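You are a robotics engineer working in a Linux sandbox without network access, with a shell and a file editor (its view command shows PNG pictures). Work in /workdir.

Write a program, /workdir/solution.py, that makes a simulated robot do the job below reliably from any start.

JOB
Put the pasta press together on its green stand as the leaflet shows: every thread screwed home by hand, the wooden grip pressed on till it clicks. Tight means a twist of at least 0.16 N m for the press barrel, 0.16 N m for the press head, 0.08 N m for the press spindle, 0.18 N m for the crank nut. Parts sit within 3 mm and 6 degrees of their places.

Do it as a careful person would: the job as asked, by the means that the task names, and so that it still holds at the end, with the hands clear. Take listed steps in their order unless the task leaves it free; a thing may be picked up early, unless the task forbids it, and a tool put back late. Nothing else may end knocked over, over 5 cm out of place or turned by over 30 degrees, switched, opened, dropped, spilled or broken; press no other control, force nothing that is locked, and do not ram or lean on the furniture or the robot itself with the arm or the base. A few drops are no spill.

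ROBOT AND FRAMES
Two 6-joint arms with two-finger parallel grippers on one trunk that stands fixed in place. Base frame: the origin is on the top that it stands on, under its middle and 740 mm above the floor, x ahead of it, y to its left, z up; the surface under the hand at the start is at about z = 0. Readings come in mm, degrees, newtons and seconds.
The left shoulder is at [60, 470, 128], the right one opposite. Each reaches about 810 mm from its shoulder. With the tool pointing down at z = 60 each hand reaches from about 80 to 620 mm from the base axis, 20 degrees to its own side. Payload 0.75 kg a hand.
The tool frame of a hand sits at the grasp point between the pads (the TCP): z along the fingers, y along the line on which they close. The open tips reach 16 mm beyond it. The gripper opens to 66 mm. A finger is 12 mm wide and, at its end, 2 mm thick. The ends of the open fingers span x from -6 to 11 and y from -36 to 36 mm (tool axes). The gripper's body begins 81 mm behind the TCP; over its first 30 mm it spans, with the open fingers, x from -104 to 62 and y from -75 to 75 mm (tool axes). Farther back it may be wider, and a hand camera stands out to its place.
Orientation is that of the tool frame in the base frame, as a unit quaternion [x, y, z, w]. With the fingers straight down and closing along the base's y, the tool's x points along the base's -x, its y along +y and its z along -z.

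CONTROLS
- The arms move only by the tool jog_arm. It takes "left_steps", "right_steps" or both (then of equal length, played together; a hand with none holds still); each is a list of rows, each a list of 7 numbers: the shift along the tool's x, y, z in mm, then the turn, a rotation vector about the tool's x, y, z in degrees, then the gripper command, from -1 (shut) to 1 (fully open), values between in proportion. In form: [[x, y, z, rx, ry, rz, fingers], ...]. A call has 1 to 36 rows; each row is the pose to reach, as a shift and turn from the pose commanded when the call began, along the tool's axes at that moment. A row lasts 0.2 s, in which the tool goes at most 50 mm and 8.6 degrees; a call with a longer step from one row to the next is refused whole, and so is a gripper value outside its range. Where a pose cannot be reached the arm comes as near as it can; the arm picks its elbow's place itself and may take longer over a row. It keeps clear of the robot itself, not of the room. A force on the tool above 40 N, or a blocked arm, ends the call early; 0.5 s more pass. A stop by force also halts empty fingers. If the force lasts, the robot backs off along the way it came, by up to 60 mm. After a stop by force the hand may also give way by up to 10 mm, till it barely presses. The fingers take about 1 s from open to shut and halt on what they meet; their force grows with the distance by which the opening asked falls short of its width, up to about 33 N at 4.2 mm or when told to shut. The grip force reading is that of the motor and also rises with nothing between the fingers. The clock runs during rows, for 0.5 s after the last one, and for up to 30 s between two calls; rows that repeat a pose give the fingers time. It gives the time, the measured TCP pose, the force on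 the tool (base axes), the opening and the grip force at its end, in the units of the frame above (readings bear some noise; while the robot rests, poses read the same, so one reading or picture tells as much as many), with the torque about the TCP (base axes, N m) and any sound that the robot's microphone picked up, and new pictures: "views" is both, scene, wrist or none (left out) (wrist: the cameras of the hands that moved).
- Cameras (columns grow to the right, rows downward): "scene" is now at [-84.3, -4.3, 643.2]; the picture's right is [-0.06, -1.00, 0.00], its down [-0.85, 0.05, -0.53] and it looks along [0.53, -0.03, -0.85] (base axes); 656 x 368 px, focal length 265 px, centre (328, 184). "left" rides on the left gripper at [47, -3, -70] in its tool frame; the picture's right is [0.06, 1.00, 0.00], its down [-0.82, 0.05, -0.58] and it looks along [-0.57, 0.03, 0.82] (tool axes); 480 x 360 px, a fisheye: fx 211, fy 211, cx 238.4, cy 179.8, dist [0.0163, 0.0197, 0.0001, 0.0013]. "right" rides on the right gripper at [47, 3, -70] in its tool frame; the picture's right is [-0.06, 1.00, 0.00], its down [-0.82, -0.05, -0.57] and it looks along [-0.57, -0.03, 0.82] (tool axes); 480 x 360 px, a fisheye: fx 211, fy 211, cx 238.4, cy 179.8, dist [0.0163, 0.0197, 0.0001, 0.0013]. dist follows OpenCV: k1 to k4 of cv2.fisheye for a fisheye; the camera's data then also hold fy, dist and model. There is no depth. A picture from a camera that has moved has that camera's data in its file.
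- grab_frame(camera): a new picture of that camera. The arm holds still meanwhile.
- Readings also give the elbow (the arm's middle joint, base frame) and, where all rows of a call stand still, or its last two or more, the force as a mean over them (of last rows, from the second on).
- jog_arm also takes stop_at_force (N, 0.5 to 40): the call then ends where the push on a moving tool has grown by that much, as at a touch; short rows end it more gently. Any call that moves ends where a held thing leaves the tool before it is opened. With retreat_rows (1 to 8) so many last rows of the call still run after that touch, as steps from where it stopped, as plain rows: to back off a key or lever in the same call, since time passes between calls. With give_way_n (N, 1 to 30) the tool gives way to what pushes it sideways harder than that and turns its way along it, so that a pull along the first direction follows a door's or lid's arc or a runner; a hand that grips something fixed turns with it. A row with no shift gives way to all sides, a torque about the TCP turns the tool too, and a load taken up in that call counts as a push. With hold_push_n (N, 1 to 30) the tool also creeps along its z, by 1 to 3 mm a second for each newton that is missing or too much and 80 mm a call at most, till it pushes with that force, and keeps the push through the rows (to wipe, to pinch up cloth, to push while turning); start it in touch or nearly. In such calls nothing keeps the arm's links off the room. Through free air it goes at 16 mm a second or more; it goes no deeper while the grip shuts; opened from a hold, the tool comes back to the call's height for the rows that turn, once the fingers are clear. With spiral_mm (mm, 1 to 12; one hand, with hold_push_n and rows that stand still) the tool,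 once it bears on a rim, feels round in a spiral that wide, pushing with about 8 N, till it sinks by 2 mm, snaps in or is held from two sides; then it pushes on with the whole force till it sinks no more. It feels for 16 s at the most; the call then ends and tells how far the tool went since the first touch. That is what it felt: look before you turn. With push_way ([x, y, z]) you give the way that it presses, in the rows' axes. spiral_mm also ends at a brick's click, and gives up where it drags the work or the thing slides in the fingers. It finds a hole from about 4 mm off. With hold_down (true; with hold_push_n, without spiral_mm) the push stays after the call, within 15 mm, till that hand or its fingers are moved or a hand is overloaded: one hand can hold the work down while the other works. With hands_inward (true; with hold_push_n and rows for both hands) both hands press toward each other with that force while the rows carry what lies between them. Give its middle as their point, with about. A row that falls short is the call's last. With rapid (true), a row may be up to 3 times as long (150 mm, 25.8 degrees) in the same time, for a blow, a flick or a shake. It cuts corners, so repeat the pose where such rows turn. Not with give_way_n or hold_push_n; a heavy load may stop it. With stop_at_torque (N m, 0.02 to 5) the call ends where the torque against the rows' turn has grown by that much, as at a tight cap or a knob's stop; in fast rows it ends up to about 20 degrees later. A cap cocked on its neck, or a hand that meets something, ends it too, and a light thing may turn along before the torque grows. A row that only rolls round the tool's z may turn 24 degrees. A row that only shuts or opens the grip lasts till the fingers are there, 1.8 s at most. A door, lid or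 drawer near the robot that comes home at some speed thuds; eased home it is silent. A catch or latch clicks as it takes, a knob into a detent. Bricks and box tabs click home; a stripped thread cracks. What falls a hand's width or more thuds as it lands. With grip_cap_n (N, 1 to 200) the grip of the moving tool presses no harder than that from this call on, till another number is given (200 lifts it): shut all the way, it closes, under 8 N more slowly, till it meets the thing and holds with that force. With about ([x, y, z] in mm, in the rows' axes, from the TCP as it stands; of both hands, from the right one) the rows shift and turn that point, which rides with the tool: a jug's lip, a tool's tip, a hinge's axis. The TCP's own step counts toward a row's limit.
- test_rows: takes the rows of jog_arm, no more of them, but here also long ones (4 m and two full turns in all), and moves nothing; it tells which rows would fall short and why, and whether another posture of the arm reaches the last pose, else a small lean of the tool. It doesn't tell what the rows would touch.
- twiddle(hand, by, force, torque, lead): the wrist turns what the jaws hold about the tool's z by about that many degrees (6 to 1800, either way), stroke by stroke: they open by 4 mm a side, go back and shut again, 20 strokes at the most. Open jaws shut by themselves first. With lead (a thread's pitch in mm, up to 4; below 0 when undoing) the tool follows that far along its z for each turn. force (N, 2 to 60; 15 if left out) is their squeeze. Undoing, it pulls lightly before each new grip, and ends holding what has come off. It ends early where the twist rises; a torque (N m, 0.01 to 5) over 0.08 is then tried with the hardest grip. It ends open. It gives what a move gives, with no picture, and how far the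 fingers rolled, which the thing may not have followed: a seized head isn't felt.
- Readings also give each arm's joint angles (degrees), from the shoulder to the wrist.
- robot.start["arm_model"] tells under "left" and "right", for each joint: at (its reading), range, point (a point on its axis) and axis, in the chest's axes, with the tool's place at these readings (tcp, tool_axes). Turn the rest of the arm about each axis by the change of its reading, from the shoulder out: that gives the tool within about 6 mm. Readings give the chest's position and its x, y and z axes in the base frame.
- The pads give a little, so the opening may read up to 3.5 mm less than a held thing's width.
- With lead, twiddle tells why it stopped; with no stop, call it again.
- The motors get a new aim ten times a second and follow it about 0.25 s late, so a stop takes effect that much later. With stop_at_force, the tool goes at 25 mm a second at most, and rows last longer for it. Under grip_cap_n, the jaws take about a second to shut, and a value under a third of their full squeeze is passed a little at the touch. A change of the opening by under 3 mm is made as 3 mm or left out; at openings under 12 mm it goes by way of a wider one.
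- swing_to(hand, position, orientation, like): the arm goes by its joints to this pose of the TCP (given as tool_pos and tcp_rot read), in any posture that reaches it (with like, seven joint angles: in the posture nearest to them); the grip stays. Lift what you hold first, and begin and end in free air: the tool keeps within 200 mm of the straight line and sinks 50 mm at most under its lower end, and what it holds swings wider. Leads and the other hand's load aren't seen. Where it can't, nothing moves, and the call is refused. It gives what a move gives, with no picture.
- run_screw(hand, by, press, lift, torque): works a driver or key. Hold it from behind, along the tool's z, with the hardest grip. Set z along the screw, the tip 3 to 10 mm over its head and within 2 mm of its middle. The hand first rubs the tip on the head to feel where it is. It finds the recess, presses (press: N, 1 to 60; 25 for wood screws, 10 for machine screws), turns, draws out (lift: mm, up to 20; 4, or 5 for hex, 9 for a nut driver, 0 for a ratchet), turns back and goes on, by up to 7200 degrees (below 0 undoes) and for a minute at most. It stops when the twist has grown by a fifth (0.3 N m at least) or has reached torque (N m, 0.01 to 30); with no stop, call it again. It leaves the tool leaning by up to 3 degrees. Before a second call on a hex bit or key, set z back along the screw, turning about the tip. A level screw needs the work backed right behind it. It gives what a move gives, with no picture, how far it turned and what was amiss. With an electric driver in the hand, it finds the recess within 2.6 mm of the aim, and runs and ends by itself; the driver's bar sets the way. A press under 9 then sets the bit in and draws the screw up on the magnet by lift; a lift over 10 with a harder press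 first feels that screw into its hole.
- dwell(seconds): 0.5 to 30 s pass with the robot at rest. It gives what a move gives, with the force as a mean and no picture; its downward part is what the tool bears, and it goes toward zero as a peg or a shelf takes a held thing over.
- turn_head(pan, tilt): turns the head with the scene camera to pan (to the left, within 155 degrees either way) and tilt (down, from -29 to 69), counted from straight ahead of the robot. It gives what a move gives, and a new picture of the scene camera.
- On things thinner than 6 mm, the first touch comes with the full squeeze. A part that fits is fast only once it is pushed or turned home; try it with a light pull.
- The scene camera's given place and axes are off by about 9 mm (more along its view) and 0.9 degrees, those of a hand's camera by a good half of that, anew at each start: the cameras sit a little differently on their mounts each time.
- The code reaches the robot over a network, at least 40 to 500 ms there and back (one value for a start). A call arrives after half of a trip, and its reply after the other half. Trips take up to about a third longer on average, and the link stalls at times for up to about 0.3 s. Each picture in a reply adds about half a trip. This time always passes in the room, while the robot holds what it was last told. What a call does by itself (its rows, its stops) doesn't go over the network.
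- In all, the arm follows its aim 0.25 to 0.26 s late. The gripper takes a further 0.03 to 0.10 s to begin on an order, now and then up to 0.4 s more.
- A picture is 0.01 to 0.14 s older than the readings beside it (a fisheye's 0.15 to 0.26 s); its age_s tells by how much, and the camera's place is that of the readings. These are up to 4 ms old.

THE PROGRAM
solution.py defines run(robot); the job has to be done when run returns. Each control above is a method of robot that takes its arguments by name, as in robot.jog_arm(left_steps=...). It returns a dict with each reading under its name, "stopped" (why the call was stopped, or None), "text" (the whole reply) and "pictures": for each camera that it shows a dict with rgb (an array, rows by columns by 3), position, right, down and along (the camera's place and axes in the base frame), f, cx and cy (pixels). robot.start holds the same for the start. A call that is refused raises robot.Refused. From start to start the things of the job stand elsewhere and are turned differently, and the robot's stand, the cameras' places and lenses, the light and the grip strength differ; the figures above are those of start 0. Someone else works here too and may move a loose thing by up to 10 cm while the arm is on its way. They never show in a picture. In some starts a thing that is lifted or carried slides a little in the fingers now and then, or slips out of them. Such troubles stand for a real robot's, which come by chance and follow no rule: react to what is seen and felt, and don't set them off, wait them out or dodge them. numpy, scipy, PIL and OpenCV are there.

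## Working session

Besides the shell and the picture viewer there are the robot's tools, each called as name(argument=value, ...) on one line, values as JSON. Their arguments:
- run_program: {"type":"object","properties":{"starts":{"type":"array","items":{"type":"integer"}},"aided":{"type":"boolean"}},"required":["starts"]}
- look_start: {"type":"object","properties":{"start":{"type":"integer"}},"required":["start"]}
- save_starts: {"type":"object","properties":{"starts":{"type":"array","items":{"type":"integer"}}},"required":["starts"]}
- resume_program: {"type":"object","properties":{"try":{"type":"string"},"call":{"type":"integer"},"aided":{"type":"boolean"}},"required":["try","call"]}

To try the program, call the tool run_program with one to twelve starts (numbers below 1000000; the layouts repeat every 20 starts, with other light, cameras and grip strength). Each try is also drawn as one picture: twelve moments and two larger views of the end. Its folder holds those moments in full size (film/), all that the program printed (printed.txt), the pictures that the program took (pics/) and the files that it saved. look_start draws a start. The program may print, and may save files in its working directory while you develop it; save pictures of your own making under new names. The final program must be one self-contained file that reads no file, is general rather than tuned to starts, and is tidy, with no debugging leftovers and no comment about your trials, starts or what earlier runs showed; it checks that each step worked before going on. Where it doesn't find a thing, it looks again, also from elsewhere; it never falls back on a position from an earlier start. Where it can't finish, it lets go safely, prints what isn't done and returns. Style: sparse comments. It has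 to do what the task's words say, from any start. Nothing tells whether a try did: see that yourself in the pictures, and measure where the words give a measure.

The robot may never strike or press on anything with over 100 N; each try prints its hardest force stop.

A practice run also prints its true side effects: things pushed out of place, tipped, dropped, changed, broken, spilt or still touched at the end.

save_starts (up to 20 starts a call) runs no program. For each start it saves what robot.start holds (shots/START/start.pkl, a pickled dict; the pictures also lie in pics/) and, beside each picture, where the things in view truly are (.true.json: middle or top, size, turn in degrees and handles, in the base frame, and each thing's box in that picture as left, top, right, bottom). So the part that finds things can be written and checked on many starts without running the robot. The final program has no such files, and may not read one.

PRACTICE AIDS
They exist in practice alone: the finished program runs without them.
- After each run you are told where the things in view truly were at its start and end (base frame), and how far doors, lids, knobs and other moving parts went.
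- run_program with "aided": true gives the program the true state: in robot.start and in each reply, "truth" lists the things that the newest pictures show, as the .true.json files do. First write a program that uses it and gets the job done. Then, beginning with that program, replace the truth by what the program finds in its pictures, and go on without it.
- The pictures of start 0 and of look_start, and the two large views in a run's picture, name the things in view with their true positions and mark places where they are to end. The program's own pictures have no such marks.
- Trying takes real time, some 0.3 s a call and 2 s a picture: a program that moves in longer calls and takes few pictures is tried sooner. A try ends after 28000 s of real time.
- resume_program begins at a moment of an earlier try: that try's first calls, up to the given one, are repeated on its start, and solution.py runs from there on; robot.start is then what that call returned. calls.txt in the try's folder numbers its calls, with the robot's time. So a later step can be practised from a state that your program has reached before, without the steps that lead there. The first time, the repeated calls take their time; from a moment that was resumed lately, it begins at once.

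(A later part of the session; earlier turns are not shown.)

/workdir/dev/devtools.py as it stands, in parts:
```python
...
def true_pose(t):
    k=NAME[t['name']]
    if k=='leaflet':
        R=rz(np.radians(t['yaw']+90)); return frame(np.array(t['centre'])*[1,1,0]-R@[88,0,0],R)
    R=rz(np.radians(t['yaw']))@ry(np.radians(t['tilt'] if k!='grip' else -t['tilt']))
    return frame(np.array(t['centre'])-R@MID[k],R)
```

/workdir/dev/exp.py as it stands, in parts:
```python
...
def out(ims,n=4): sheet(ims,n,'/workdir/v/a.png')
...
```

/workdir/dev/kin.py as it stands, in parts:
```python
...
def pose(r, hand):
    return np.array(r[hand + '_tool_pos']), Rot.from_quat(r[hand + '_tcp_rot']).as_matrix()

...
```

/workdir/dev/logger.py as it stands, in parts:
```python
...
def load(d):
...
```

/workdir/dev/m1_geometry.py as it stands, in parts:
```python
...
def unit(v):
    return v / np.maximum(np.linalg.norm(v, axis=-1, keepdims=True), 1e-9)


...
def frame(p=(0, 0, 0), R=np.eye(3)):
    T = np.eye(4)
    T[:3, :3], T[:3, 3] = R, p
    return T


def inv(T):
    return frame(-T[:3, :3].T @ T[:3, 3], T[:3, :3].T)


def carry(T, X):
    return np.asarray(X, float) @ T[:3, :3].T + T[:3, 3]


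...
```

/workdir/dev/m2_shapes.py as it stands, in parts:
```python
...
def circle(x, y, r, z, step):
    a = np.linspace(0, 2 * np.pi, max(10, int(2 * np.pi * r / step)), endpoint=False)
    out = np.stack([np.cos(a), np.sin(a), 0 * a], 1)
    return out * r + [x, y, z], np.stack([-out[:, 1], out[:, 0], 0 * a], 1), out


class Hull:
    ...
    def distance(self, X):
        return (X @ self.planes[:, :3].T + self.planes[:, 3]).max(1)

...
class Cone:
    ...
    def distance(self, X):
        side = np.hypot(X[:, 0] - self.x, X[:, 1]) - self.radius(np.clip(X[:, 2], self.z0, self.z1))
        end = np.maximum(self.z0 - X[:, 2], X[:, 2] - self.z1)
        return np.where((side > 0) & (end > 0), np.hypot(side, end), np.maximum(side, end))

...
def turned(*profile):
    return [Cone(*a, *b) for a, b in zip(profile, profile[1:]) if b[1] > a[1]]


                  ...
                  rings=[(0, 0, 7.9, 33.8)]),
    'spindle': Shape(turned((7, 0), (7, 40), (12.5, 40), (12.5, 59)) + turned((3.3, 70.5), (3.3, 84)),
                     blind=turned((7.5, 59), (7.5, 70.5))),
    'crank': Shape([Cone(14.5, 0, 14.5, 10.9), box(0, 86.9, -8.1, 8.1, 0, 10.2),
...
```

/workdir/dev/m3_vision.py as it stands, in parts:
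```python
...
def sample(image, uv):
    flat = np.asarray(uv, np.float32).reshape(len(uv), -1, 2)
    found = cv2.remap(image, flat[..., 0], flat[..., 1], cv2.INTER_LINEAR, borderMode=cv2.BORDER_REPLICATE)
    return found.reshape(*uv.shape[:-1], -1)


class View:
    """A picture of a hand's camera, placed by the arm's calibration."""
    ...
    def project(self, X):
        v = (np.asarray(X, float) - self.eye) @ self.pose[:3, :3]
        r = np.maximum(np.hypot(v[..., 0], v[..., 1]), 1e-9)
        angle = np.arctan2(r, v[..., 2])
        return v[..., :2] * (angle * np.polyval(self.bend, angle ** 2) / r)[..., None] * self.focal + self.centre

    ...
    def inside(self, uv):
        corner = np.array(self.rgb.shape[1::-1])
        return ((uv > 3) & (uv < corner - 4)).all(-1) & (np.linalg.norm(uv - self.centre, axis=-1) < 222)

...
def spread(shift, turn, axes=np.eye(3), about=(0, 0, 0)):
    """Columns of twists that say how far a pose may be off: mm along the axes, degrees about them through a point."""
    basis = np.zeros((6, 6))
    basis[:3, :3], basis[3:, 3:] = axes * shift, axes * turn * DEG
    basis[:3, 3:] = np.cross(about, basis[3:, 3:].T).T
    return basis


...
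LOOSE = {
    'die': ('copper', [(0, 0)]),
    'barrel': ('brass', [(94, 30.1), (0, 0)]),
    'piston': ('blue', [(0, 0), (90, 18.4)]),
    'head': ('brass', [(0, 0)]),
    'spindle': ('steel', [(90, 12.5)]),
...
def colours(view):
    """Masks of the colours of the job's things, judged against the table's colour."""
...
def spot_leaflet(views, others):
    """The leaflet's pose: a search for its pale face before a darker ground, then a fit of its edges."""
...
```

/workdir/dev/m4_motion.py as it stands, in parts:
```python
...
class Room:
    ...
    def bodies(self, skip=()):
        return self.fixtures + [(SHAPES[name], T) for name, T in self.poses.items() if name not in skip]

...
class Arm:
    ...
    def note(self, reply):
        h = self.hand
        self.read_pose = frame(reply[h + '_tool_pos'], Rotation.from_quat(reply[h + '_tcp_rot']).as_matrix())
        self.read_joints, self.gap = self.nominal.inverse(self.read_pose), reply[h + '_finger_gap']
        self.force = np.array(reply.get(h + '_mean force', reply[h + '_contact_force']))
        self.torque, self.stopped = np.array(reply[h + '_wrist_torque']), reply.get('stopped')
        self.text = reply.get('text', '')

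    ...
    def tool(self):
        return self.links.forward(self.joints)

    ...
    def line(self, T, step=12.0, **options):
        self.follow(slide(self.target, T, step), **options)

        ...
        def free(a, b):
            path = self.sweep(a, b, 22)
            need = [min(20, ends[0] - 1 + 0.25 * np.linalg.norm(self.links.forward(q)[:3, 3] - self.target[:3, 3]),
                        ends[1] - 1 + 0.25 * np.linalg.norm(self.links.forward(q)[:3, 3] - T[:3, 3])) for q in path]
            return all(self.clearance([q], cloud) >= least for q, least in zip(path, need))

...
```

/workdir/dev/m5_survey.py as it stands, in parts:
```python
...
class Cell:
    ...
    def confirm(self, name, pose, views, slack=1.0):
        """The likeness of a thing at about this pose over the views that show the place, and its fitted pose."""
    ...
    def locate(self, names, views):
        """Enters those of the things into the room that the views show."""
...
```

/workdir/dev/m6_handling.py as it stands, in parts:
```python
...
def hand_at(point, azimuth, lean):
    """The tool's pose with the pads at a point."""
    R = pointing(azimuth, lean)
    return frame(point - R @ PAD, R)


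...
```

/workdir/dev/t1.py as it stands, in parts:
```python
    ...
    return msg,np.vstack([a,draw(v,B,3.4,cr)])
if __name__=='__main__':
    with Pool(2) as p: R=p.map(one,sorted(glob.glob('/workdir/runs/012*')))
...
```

View /workdir/v/a.png

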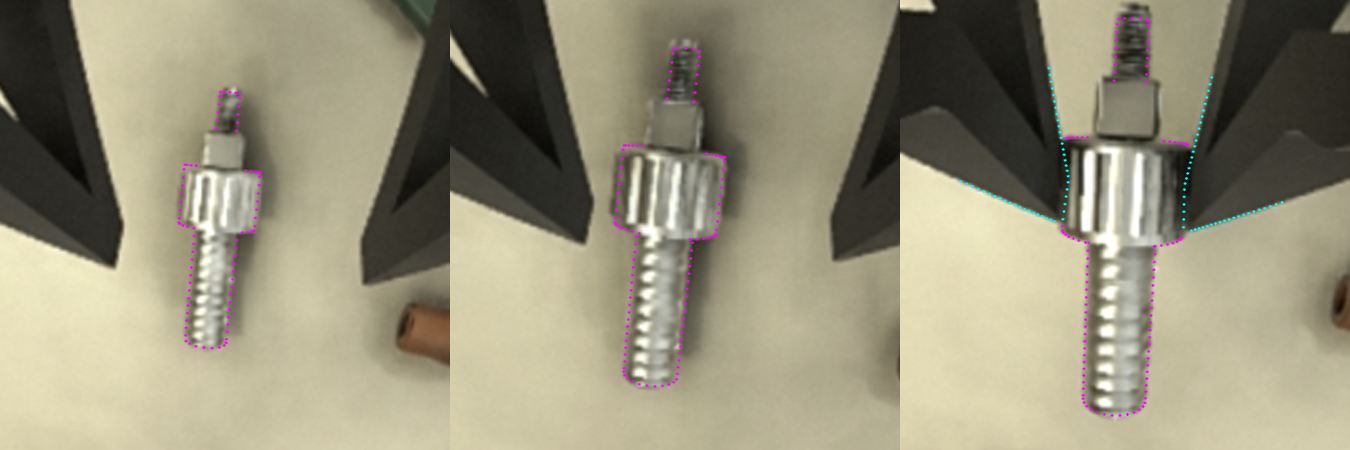

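```bash
cd /workdir/dev && cat >> exp.py <<'EOF'
def unwarp(v,P,zr=(-8,92),w=18,s=11,grid=5):
    """picture on the plane through the part's axis that faces the camera; z to the right"""
    ax=P[:3,2]; n=unit(np.cross(ax,carry(P,(0,0,np.mean(zr)))-v.eye))
    Z,Y=np.meshgrid(np.arange(zr[0]*s,zr[1]*s)/s,np.arange(-w*s,w*s)/s)
    uv=v.project(P[:3,3]+Z[...,None]*ax+Y[...,None]*n).astype(np.float32)
    im=cv2.remap(v.rgb,uv[...,0],uv[...,1],cv2.INTER_CUBIC)
    for z in range(int(np.ceil(zr[0]/grid))*grid,zr[1],grid):
        x=int((z-zr[0])*s); cv2.line(im,(x,0),(x,14),(255,0,0),1); cv2.line(im,(x,w*s-3),(x,w*s+3),(255,0,0),1); cv2.putText(im,str(z),(x-8,26),0,.4,(255,0,0))
    for y in range(-(w//grid)*grid,w,grid):
        for x in range(0,im.shape[1],grid*s): cv2.circle(im,(x+int((np.ceil(zr[0]/grid)*grid-zr[0])*s),int((y+w)*s)),1,(0,0,255),-1)
    return im
EOF
cat > t4.py <<'EOF'
from exp import *
from logger import load
c,truth,n=pickle.load(open('/workdir/runs/019_start9/state_head_done.pkl','rb')); a=c.arms[0]
V=[]
for run in (20,19):
  for n,kw,r,t in load(run)[1:]:
    if 'left_tool_pos' in r: a.note(r)
    if 'left' in (r.get('pictures') or {}): V.append(View(a,r['pictures']['left']))
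P=c.room.poses['spindle']; ims=[]
for v in (V[1],V[-1]):
    f=Fit(v,SHAPES['spindle'],P,spread((3,3,.01),(.01,.01,4),about=P[:3,2]*42),reach=12); print(f.score,carry(f.pose,(0,0,50)),f.pose[:3,2]); ims.append(unwarp(v,f.pose))
v=V[2]; a.held='spindle'; a.grasp=hand_at((0,0,50),0,55*DEG); a.view=v; ims.append(unwarp(v,v.tool@inv(a.grasp)))
out(ims,1)
EOF
python3 t4.py
```

```text
0.5475232452588541 [152.  127.3  12.5] [ 0.7  0.7 -0. ]
0.5408991691199881 [151.5 127.   12.5] [ 0.7  0.7 -0. ]
```

View /workdir/v/a.png

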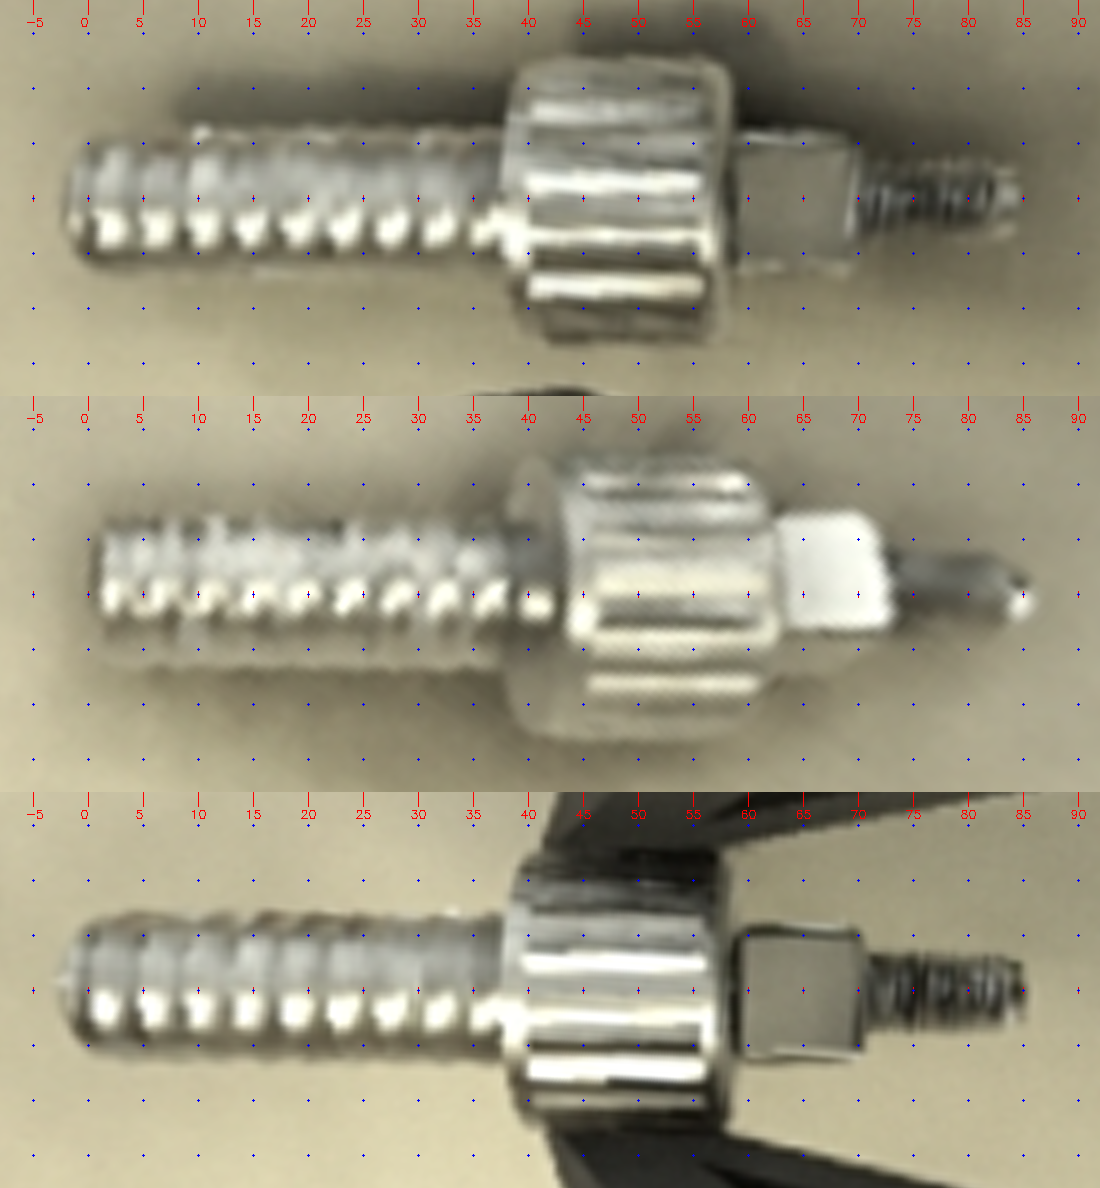

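```bash
cd /workdir/dev && python3 - <<'EOF'
s=open('m2_shapes.py').read()
s=s.replace("""turned((7, 0), (7, 40), (12.5, 40), (12.5, 59)) + turned((3.3, 70.5), (3.3, 84)),
                     blind=turned((7.5, 59), (7.5, 70.5))),""","""turned((5.3, 0), (6.35, 1.5), (6.35, 41), (12.5, 41), (12.5, 59)) + turned((3.4, 70.3), (3.4, 84.3)),
                     blind=turned((7.2, 59), (7.2, 70.3))),""")
open('m2_shapes.py','w').write(s)
EOF
cat > t4.py <<'EOF'
from exp import *
def glint(v):
    light=np.log(v.rgb.astype(np.float32).mean(2)+6)
    fine=cv2.GaussianBlur(light,(0,0),0.6)
    grain=np.abs(fine-cv2.GaussianBlur(light,(0,0),1.6))
    grain=cv2.morphologyEx(grain,cv2.MORPH_CLOSE,cv2.getStructuringElement(cv2.MORPH_ELLIPSE,(5,5)))
    return np.clip(np.log(cv2.GaussianBlur(grain,(0,0),.7)/0.012+1e-6)/np.log(4),0,1)
ims=[]
for d in sorted(glob.glob('/workdir/runs/012_*')):
    c,truth=pickle.load(open(d+'/cell.pkl','rb'))
    S=c.room.poses['stand']; h=truth['spindle holder']['centre']; G=S@inv(frame((h[0]-70,h[1]+150,0)))
    X=carry(G,truth['press spindle']['centre'])
    V=sorted((v for v in c.views if v.inside(v.project(X)) and sample(v.free(c.room.bodies(['spindle'])),v.project(X)[None])[0,0]>.9),key=lambda v:np.linalg.norm(v.eye-X))
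    col=[]
    for v in V[:2]:
        u=v.project(X).clip(40,[440,320]).astype(int); sl=np.s_[u[1]-40:u[1]+40,u[0]-40:u[0]+40]
        col+=[cv2.resize(v.rgb[sl],None,fx=1.7,fy=1.7),cv2.resize(np.dstack([(glint(v)[sl]*255).astype(np.uint8)]*3),None,fx=1.7,fy=1.7)]
    ims.append(np.vstack(col+[col[0]*0]*(4-len(col))))
out(ims,10)
EOF
python3 t4.py
```

```text
Traceback (most recent call last):
  File "/workdir/dev/t4.py", line 18, in <module>
    ims.append(np.vstack(col+[col[0]*0]*(4-len(col))))
                              ~~~^^^
IndexError: list index out of range
```

View /workdir/v/a.png

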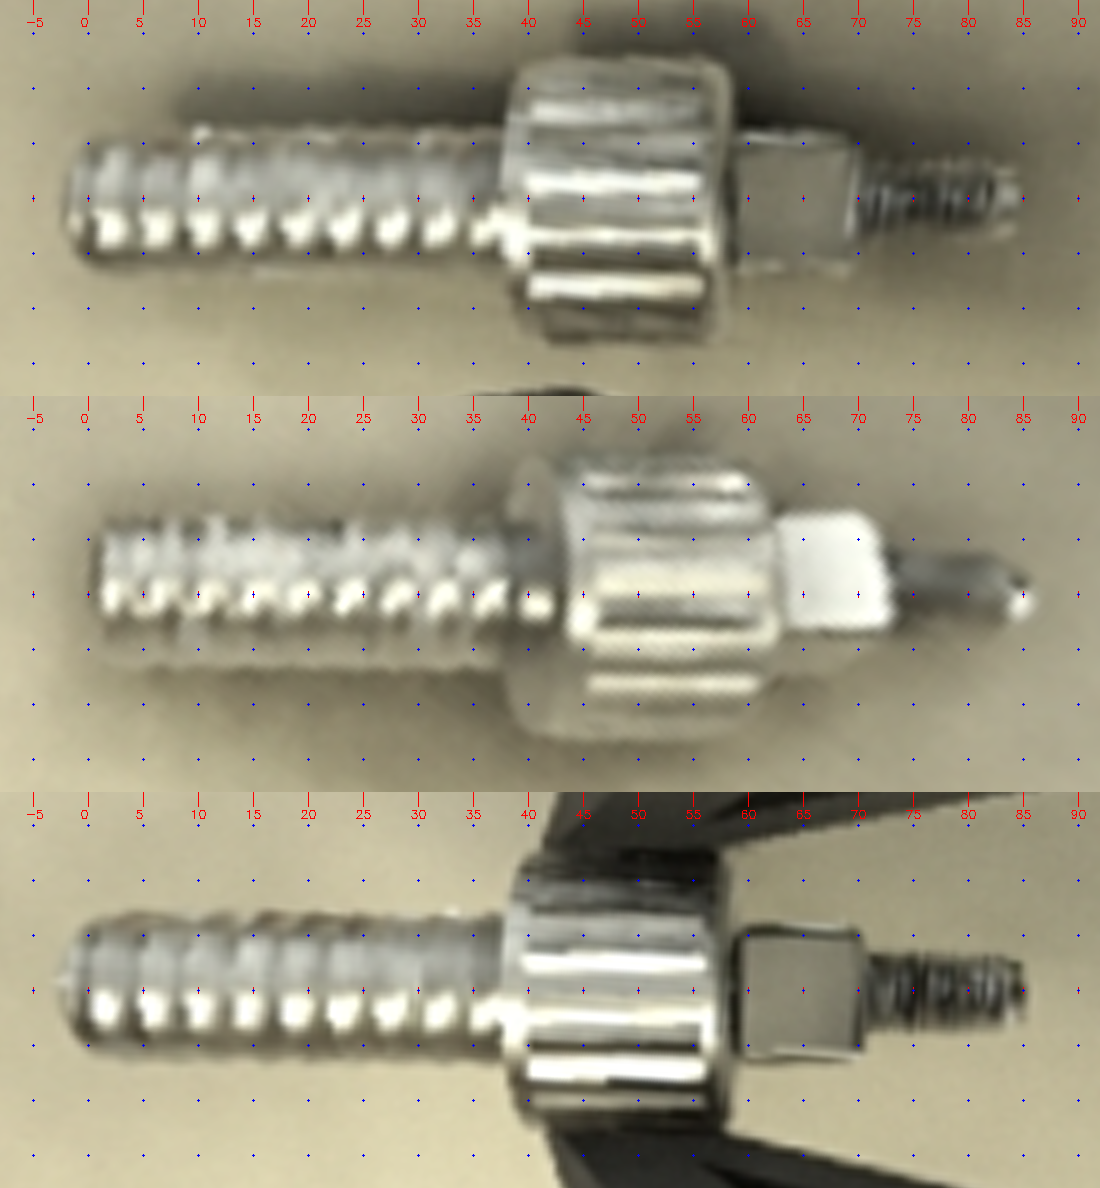

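```bash
cd /workdir/dev && sed -i "s/c.room.bodies(\['spindle'\])/c.room.bodies(['spindle','leaflet'])/; s/    ims.append(np.vstack(col/    print(d[-2:],[round(np.linalg.norm(v.eye-X)) for v in V])\n    if col: ims.append(np.vstack(col/" t4.py && python3 t4.py
```

```text
20 [256, 276, 302, 305, 317, 320, 350, 354, 406, 407, 429, 490]
22 [281, 303, 307, 322, 360, 368, 372, 374, 478, 509]
24 [232, 232, 261, 271, 293, 306, 314, 318, 322, 336, 339, 375, 530]
25 [383, 408, 432, 441]
26 [312, 312, 332, 336, 361, 395, 409, 418, 508, 540]
27 [215, 241, 251, 251, 270, 273, 289, 306, 352, 352, 363, 392, 482]
29 [251, 273, 277, 317, 323, 326, 331, 355, 446]
30 [260, 283, 292, 297, 301, 302, 304, 309, 355, 384, 386, 407, 521]
35 [295, 303, 319, 323, 337, 350, 382, 396]
37 [352, 507, 550, 659]
```

View /workdir/v/a.png

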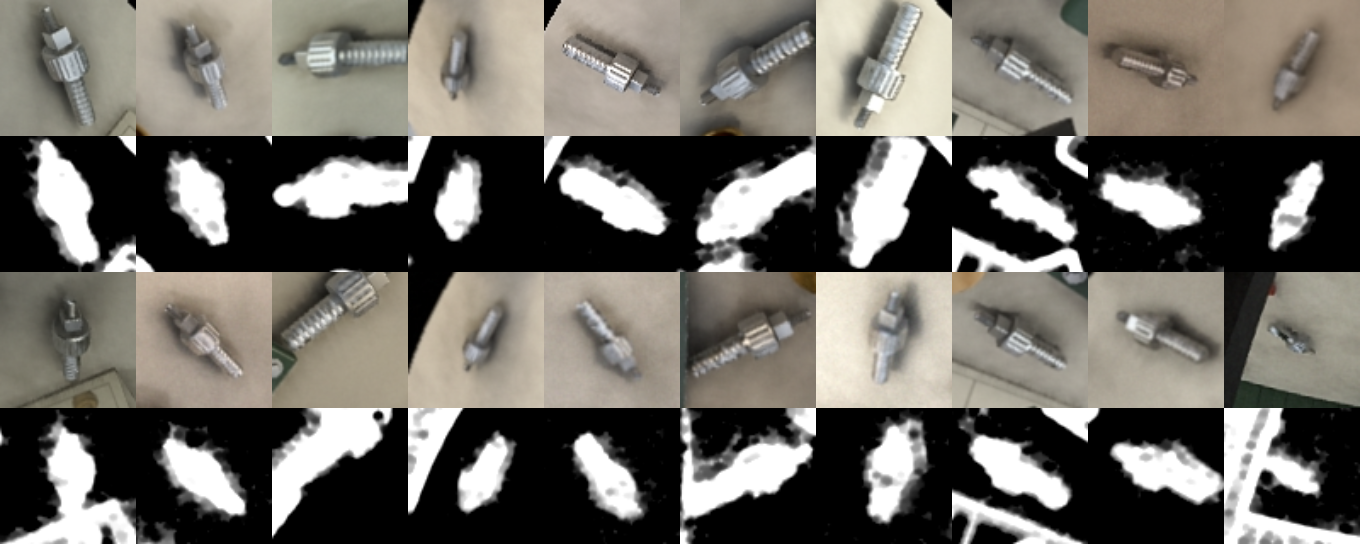

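```bash
cd /workdir/dev && cat > t5.py <<'EOF'
from exp import *
import m3_vision, os
def make():
    D=[]
    for d in sorted(glob.glob('/workdir/runs/012_*')):
        c,truth=pickle.load(open(d+'/cell.pkl','rb'))
        for v in c.views: v.masks=colours(v)
        L=spot_leaflet(c.views[:8],c.room.bodies(['leaflet'])); c.room.poses['leaflet']=L
        c.locate([n for n in LOOSE if n!='spindle'],c.views)
        S=c.room.poses['stand']; h=truth['spindle holder']['centre']; G=S@inv(frame((h[0]-70,h[1]+150,0)))
        D.append((d[-2:],c,G@true_pose(truth['press spindle'])))
    pickle.dump(D,open('sp.pkl','wb'))
if not os.path.exists('sp.pkl'): make()
D=pickle.load(open('sp.pkl','rb'))
def test():
    msg=''
    for d,c,T in D:
        c.locate(['spindle'],c.views); P=c.room.poses.get('spindle')
        if P is None: msg+=f' {d}:MISS'; continue
        F=P@frame((0,0,84),ry(np.pi)); 
        msg+=f" {d}:{np.linalg.norm(carry(P,(0,0,42))-carry(T,(0,0,42))):.1f}/{np.degrees(np.arccos(abs(P[:3,2]@T[:3,2]))):.0f}({c.confirm('spindle',P,c.views)[0]:.2f},{c.confirm('spindle',F,c.views)[0]:.2f})"
    print(msg)
if __name__=='__main__':
    test()
    old=View.edges
    for sat,k in ((0.08,0.5),(0.12,0.25),(0.12,1.0)):
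        def edges(self, uv, normal, reach):
            s = np.arange(-reach - 1, reach + 5.01, 0.5)
            across = (normal[:, ::-1] * [1, -1])[:, None, None] * np.array([-1.3, 0, 1.3])[:, None]
            f = sample(self.features, uv[:, None, None] + s[:, None, None] * normal[:, None, None] + across).mean(2)
            slope = np.linalg.norm(f[:, 3:-1] - f[:, 1:-3], axis=2)
            a, b, c = slope[:, :-2], slope[:, 1:-1], slope[:, 2:]
            offset = s[3:-3] + 0.25 * np.clip((c - a) / np.maximum(2 * b - a - c, 1e-6), -1, 1)
            w = b ** 2 / (b ** 2 + sat ** 2) * ((b >= a) & (b > c))
            n=w.shape[1]-8
            beyond=np.max([w[:,j:j+n] for j in range(1,9)],axis=0)
            return offset[:,:n], w[:,:n]*(1-beyond)**k
        View.edges=edges; print(sat,k); test()
EOF
time python3 t5.py
```

```text
 20:1.7/0(0.73,0.53) 22:5.3/5(0.62,0.63) 24:1.6/0(0.78,0.52) 25:8.1/10(0.63,0.58) 26:4.6/6(0.60,0.50) 27:1.8/1(0.74,0.56) 29:1.0/1(0.85,0.57) 30:104.2/8(0.53,0.50) 35:8.4/0(0.59,0.54) 37:1.1/0(0.66,0.61)
0.08 0.5
 20:1.8/1(0.70,0.43) 22:2.8/5(0.60,0.45) 24:1.4/0(0.70,0.42) 25:8.2/8(0.54,0.50) 26:1.5/2(0.68,0.49) 27:1.7/0(0.66,0.43) 29:1.0/1(0.79,0.47) 30:MISS 35:MISS 37:MISS
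0.12 0.25
 20:1.9/1(0.61,0.36) 22:MISS 24:1.6/0(0.65,0.39) 25:MISS 26:MISS 27:2.0/0(0.56,0.38) 29:1.1/0(0.74,0.42) 30:MISS 35:MISS 37:MISS
0.12 1.0
 20:1.9/1(0.56,0.31) 22:MISS 24:1.5/0(0.58,0.32) 25:MISS 26:1.7/2(0.52,0.36) 27:2.0/0(0.51,0.32) 29:1.0/0(0.68,0.35) 30:MISS 35:MISS 37:MISS
real	3m10.945s
user	3m6.971s
sys	0m3.778s
```

```bash
cd /workdir/dev && cat > t6.py <<'EOF'
from exp import *
D=pickle.load(open('sp.pkl','rb'))
def glint(v,mode,t):
    L=np.log(cv2.GaussianBlur(v.rgb.astype(np.float32).mean(2),(0,0),.6)+6)
    gx,gy=[cv2.Sobel(L,cv2.CV_32F,*d,scale=1/8) for d in((1,0),(0,1))]
    if mode==0: g=np.hypot(gx,gy)
    elif mode==1: g=np.hypot(gx-cv2.medianBlur(gx,5),gy-cv2.medianBlur(gy,5))
    elif mode==2:
        k=cv2.getStructuringElement(cv2.MORPH_ELLIPSE,(9,9)); g=cv2.morphologyEx(L,cv2.MORPH_TOPHAT,k)*.4+.5*np.hypot(gx,gy)
    return g*g/(g*g+t*t)
def template(yaw,cell):
    x,y=np.meshgrid(*[np.arange(-52,52.1,cell)]*2); s=x*np.cos(yaw)+y*np.sin(yaw)+42; t=-x*np.sin(yaw)+y*np.cos(yaw)
    d=SHAPES['spindle'].distance(np.stack([t,0*t,s],-1).reshape(-1,3)).reshape(x.shape)
    a=np.clip((1-d)/cell+.5,0,1); b=np.clip((8-d)/cell,0,1)-a
    return (a/a.sum()-b/b.sum()).astype(np.float32)
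cell=2.; Y=np.arange(0,360,6)*DEG; TP=[template(y,cell) for y in Y]
xs,ys=np.arange(-110,690,cell),np.arange(-570,571,cell); G=np.dstack([*np.meshgrid(xs,ys),np.full((len(ys),len(xs)),12.5)])
ims=[]; R={}
for d,c,T in D:
    c.room.poses.pop('spindle',None); B=c.room.bodies(); W=[]
    for v in c.views:
        uv=v.project(G).astype(np.float32); r=G-v.eye; far=np.linalg.norm(r,axis=2)
        free=cv2.erode(v.free(B),np.ones((7,7))); w=cv2.remap(free,uv[...,0],uv[...,1],cv2.INTER_LINEAR)*(r[...,2]/far)**4*(250/far)**4*v.inside(uv)
        W.append((uv,w))
    for mode,t in ((0,.06),(0,.1),(1,.025),(1,.04),(2,.08),(2,.12)):
        num=sum(w*cv2.remap(glint(v,mode,t),uv[...,0],uv[...,1],cv2.INTER_LINEAR) for v,(uv,w) in zip(c.views,W)); O=(num/(sum(w for _,w in W)+.01)).astype(np.float32)
        M=np.array([cv2.matchTemplate(O,tp,cv2.TM_CCORR) for tp in TP]); k,j,i=np.unravel_index(M.argmax(),M.shape)
        X=np.array([xs[i+26],ys[j+26],12.5]); flip=M[(np.arange(-3,4)+k+30)%60][:,max(j-10,0):j+10,max(i-10,0):i+10].max(); M2=M.max(0); M2[max(j-30,0):j+30,max(i-30,0):i+30]=0
        R.setdefault((mode,t),[]).append(f"{np.linalg.norm(X-carry(T,(0,0,42))):.0f}/{np.degrees(np.arccos(abs(rz(Y[k])[:,0]@T[:3,2]))):.0f}({M.max():.2f},{flip:.2f},{M2.max():.2f})".replace('0.','.'))
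        if (mode,t)==(2,.08):
            X=carry(T,(0,0,42)); i,j=int((X[0]-xs[0])/cell),int((X[1]-ys[0])/cell); ims.append(cv2.resize(np.dstack([(O[j-30:j+30,i-30:i+30]*255).astype(np.uint8)]*3),None,fx=4,fy=4))
for k,v in R.items(): print(k,*v)
out(ims,5)
EOF
time python3 t6.py
```

```text
(0, 0.06) 160/48(.23,.23,.22) 15/20(.25,.22,.24) 455/11(.27,.25,.23) 515/27(.27,.26,.27) 313/61(.27,.26,.25) 98/59(.29,.29,.27) 26/40(.23,.21,.21) 2/0(.31,.25,.24) 394/14(.28,.28,.28) 161/41(.22,.21,.22)
(0, 0.1) 3/0(.20,.19,.13) 1/2(.20,.18,.16) 1/1(.19,.19,.16) 574/9(.20,.18,.20) 2/1(.23,.20,.19) 23/11(.23,.22,.19) 26/40(.17,.16,.17) 2/0(.28,.22,.14) 394/14(.27,.26,.24) 8/7(.16,.15,.15)
(1, 0.025) 2/0(.34,.31,.13) 1/2(.37,.32,.22) 1/1(.35,.32,.20) 14/9(.23,.20,.20) 2/1(.34,.29,.22) 2/1(.35,.31,.20) 2/2(.29,.27,.19) 2/0(.35,.32,.19) 1/2(.31,.29,.20) 3/1(.24,.22,.22)
(1, 0.04) 2/0(.31,.28,.09) 1/2(.33,.28,.16) 1/1(.29,.27,.15) 15/9(.19,.16,.14) 2/1(.31,.25,.17) 2/1(.31,.27,.15) 2/2(.24,.23,.15) 2/0(.32,.28,.13) 3/4(.26,.25,.18) 3/1(.18,.17,.17)
(2, 0.08) 2/0(.34,.31,.09) 1/2(.35,.30,.28) 1/1(.31,.28,.19) 3/3(.28,.25,.17) 2/1(.37,.31,.16) 2/1(.37,.32,.18) 408/46(.34,.32,.27) 2/0(.39,.32,.35) 3/4(.34,.31,.29) 4/5(.31,.29,.30)
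(2, 0.12) 2/0(.28,.25,.06) 1/2(.28,.24,.20) 1/1(.24,.22,.13) 3/3(.24,.21,.11) 2/1(.30,.25,.11) 2/1(.30,.27,.12) 408/46(.26,.25,.20) 2/0(.31,.26,.26) 3/2(.27,.24,.22) 4/5(.23,.21,.22)
real	0m28.794s
user	0m27.214s
sys	0m2.168s
```

View /workdir/v/a.png

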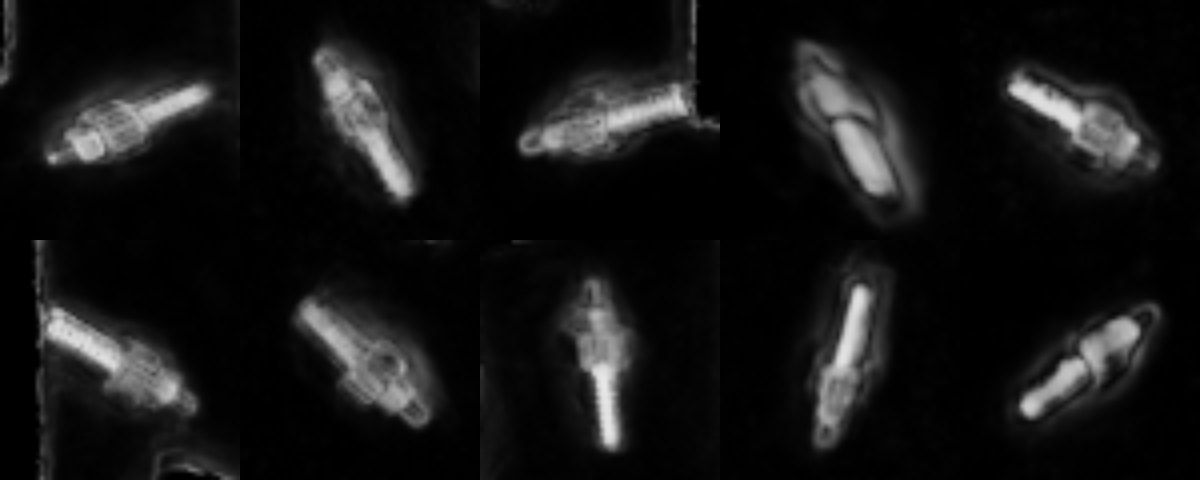

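```bash
cd /workdir/dev && cat > t6.py <<'EOF'
from exp import *
from logger import load
D=pickle.load(open('sp.pkl','rb'))
def glint(v,mode):
    L=np.log(cv2.GaussianBlur(v.rgb.astype(np.float32).mean(2),(0,0),.6)+6)
    gx,gy=[cv2.Sobel(L,cv2.CV_32F,*d,scale=1/8) for d in((1,0),(0,1))]
    g1=np.hypot(gx-cv2.medianBlur(gx,5),gy-cv2.medianBlur(gy,5)); th=cv2.morphologyEx(L,cv2.MORPH_TOPHAT,cv2.getStructuringElement(cv2.MORPH_ELLIPSE,(9,9)))
    g=[g1/.03,(th*.4+.5*np.hypot(gx,gy))/.1,g1/.06+th/.35][mode]
    return g*g/(g*g+1)
def template(yaw,cell):
    x,y=np.meshgrid(*[np.arange(-52,52.1,cell)]*2); s=x*np.cos(yaw)+y*np.sin(yaw)+42; t=-x*np.sin(yaw)+y*np.cos(yaw)
    d=SHAPES['spindle'].distance(np.stack([t,0*t,s],-1).reshape(-1,3)).reshape(x.shape)
    a=np.interp(d,[-2,2,7],[1,.25,0])*np.interp(s,[38,42,70,74],[1,.7,.7,.5]); m=d<14; a=(a-a[m].mean())*m
    return (a/np.linalg.norm(a)).astype(np.float32),(m/m.sum()).astype(np.float32),m.sum()
cell=2.; Y=np.arange(0,360,6)*DEG; TP=[template(y,cell) for y in Y]
xs,ys=np.arange(-110,690,cell),np.arange(-570,571,cell); G=np.dstack([*np.meshgrid(xs,ys),np.full((len(ys),len(xs)),12.5)])
c,truth,n=pickle.load(open('/workdir/runs/019_start9/state_head_done.pkl','rb')); a=c.arms[0]; V=[]
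for run in (20,19):
  for n,kw,r,t in load(run)[1:]:
    if 'left_tool_pos' in r: a.note(r)
    if 'left' in (r.get('pictures') or {}): V.append(View(a,r['pictures']['left']))
import copy
T=frame((146.3,120.8,12.5),rz(46*DEG)@ry(np.pi/2))@frame((0,0,-42))
for v in (V[0],V[1],V[-1],V[-2]):
    cc=copy.copy(c); cc.views=[v]; D.append(('c',cc,T))
ims=[]; R={}
for d,c,T in D:
    c.room.poses.pop('spindle',None); B=c.room.bodies(); W=[]
    for v in c.views:
        uv=v.project(G).astype(np.float32); r=G-v.eye; far=np.linalg.norm(r,axis=2)
        free=cv2.erode(v.free(B),np.ones((7,7))); w=cv2.remap(free,uv[...,0],uv[...,1],cv2.INTER_LINEAR)*(r[...,2]/far)**4*(250/far)**4*v.inside(uv)
        W.append((uv,w))
    for mode in (0,1,2):
        num=sum(w*cv2.remap(glint(v,mode),uv[...,0],uv[...,1],cv2.INTER_LINEAR) for v,(uv,w) in zip(c.views,W)); O=(num/(sum(w for _,w in W)+.01)).astype(np.float32)
        cc=lambda I,t:cv2.matchTemplate(I,t,cv2.TM_CCORR)
        M=np.array([cc(O,tp)/np.sqrt(n*(np.maximum(cc(O*O,m)-cc(O,m)**2,0)+.06**2)) for tp,m,n in TP]); k,j,i=np.unravel_index(M.argmax(),M.shape)
        X=np.array([xs[i+26],ys[j+26],12.5]); flip=M[(np.arange(-3,4)+k+30)%60][:,max(j-10,0):j+10,max(i-10,0):i+10].max(); M2=M.max(0); M2[max(j-30,0):j+30,max(i-30,0):i+30]=0
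        R.setdefault(mode,[]).append(f"{np.linalg.norm(X-carry(T,(0,0,42))):.0f}/{np.degrees(np.arccos(abs(rz(Y[k])[:,0]@T[:3,2]))):.0f}({M.max():.2f},{flip:.2f},{M2.max():.2f})".replace('0.','.'))
        if mode==2:
            im=cv2.resize(np.dstack([(O[j:j+53,i:i+53]*255).astype(np.uint8)]*3),None,fx=3.5,fy=3.5); cv2.circle(im,tuple((92+rz(Y[k])[:2,0]*80).astype(int)),4,(255,0,0),-1); ims.append(im)
for k,v in R.items(): print(k,*v)
out(ims,7)
EOF
time python3 t6.py
```

```text
0 2/0(.83,.75,.52) 1/2(.85,.76,.60) 1/1(.82,.75,.62) 5/3(.64,.64,.60) 2/1(.85,.72,.60) 2/1(.83,.71,.57) 2/2(.78,.73,.63) 1/0(.85,.76,.63) 1/4(.77,.76,.62) 462/53(.61,.59,.61) 1/4(.77,.63,.54) 1/4(.76,.61,.58) 2/4(.77,.59,.47) 2/4(.81,.64,.31)
1 1/0(.86,.75,.45) 3/2(.88,.75,.69) 1/1(.85,.73,.63) 3/3(.83,.76,.66) 2/1(.88,.73,.55) 2/1(.90,.75,.57) 3/2(.82,.70,.77) 1/0(.88,.72,.78) 3/4(.84,.76,.75) 3/1(.80,.76,.74) 2/4(.75,.60,.50) 2/4(.68,.54,.44) 4/4(.76,.62,.56) 2/4(.75,.63,.41)
2 2/0(.89,.78,.44) 1/2(.90,.78,.67) 1/1(.87,.76,.63) 4/3(.82,.76,.60) 2/1(.91,.75,.56) 2/1(.89,.74,.52) 2/2(.85,.75,.70) 1/0(.89,.75,.73) 3/2(.85,.77,.69) 4/1(.77,.69,.72) 1/4(.78,.64,.52) 1/4(.74,.58,.51) 2/4(.78,.61,.42) 2/4(.81,.65,.37)
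real	0m34.796s
user	0m32.784s
sys	0m2.330s
```

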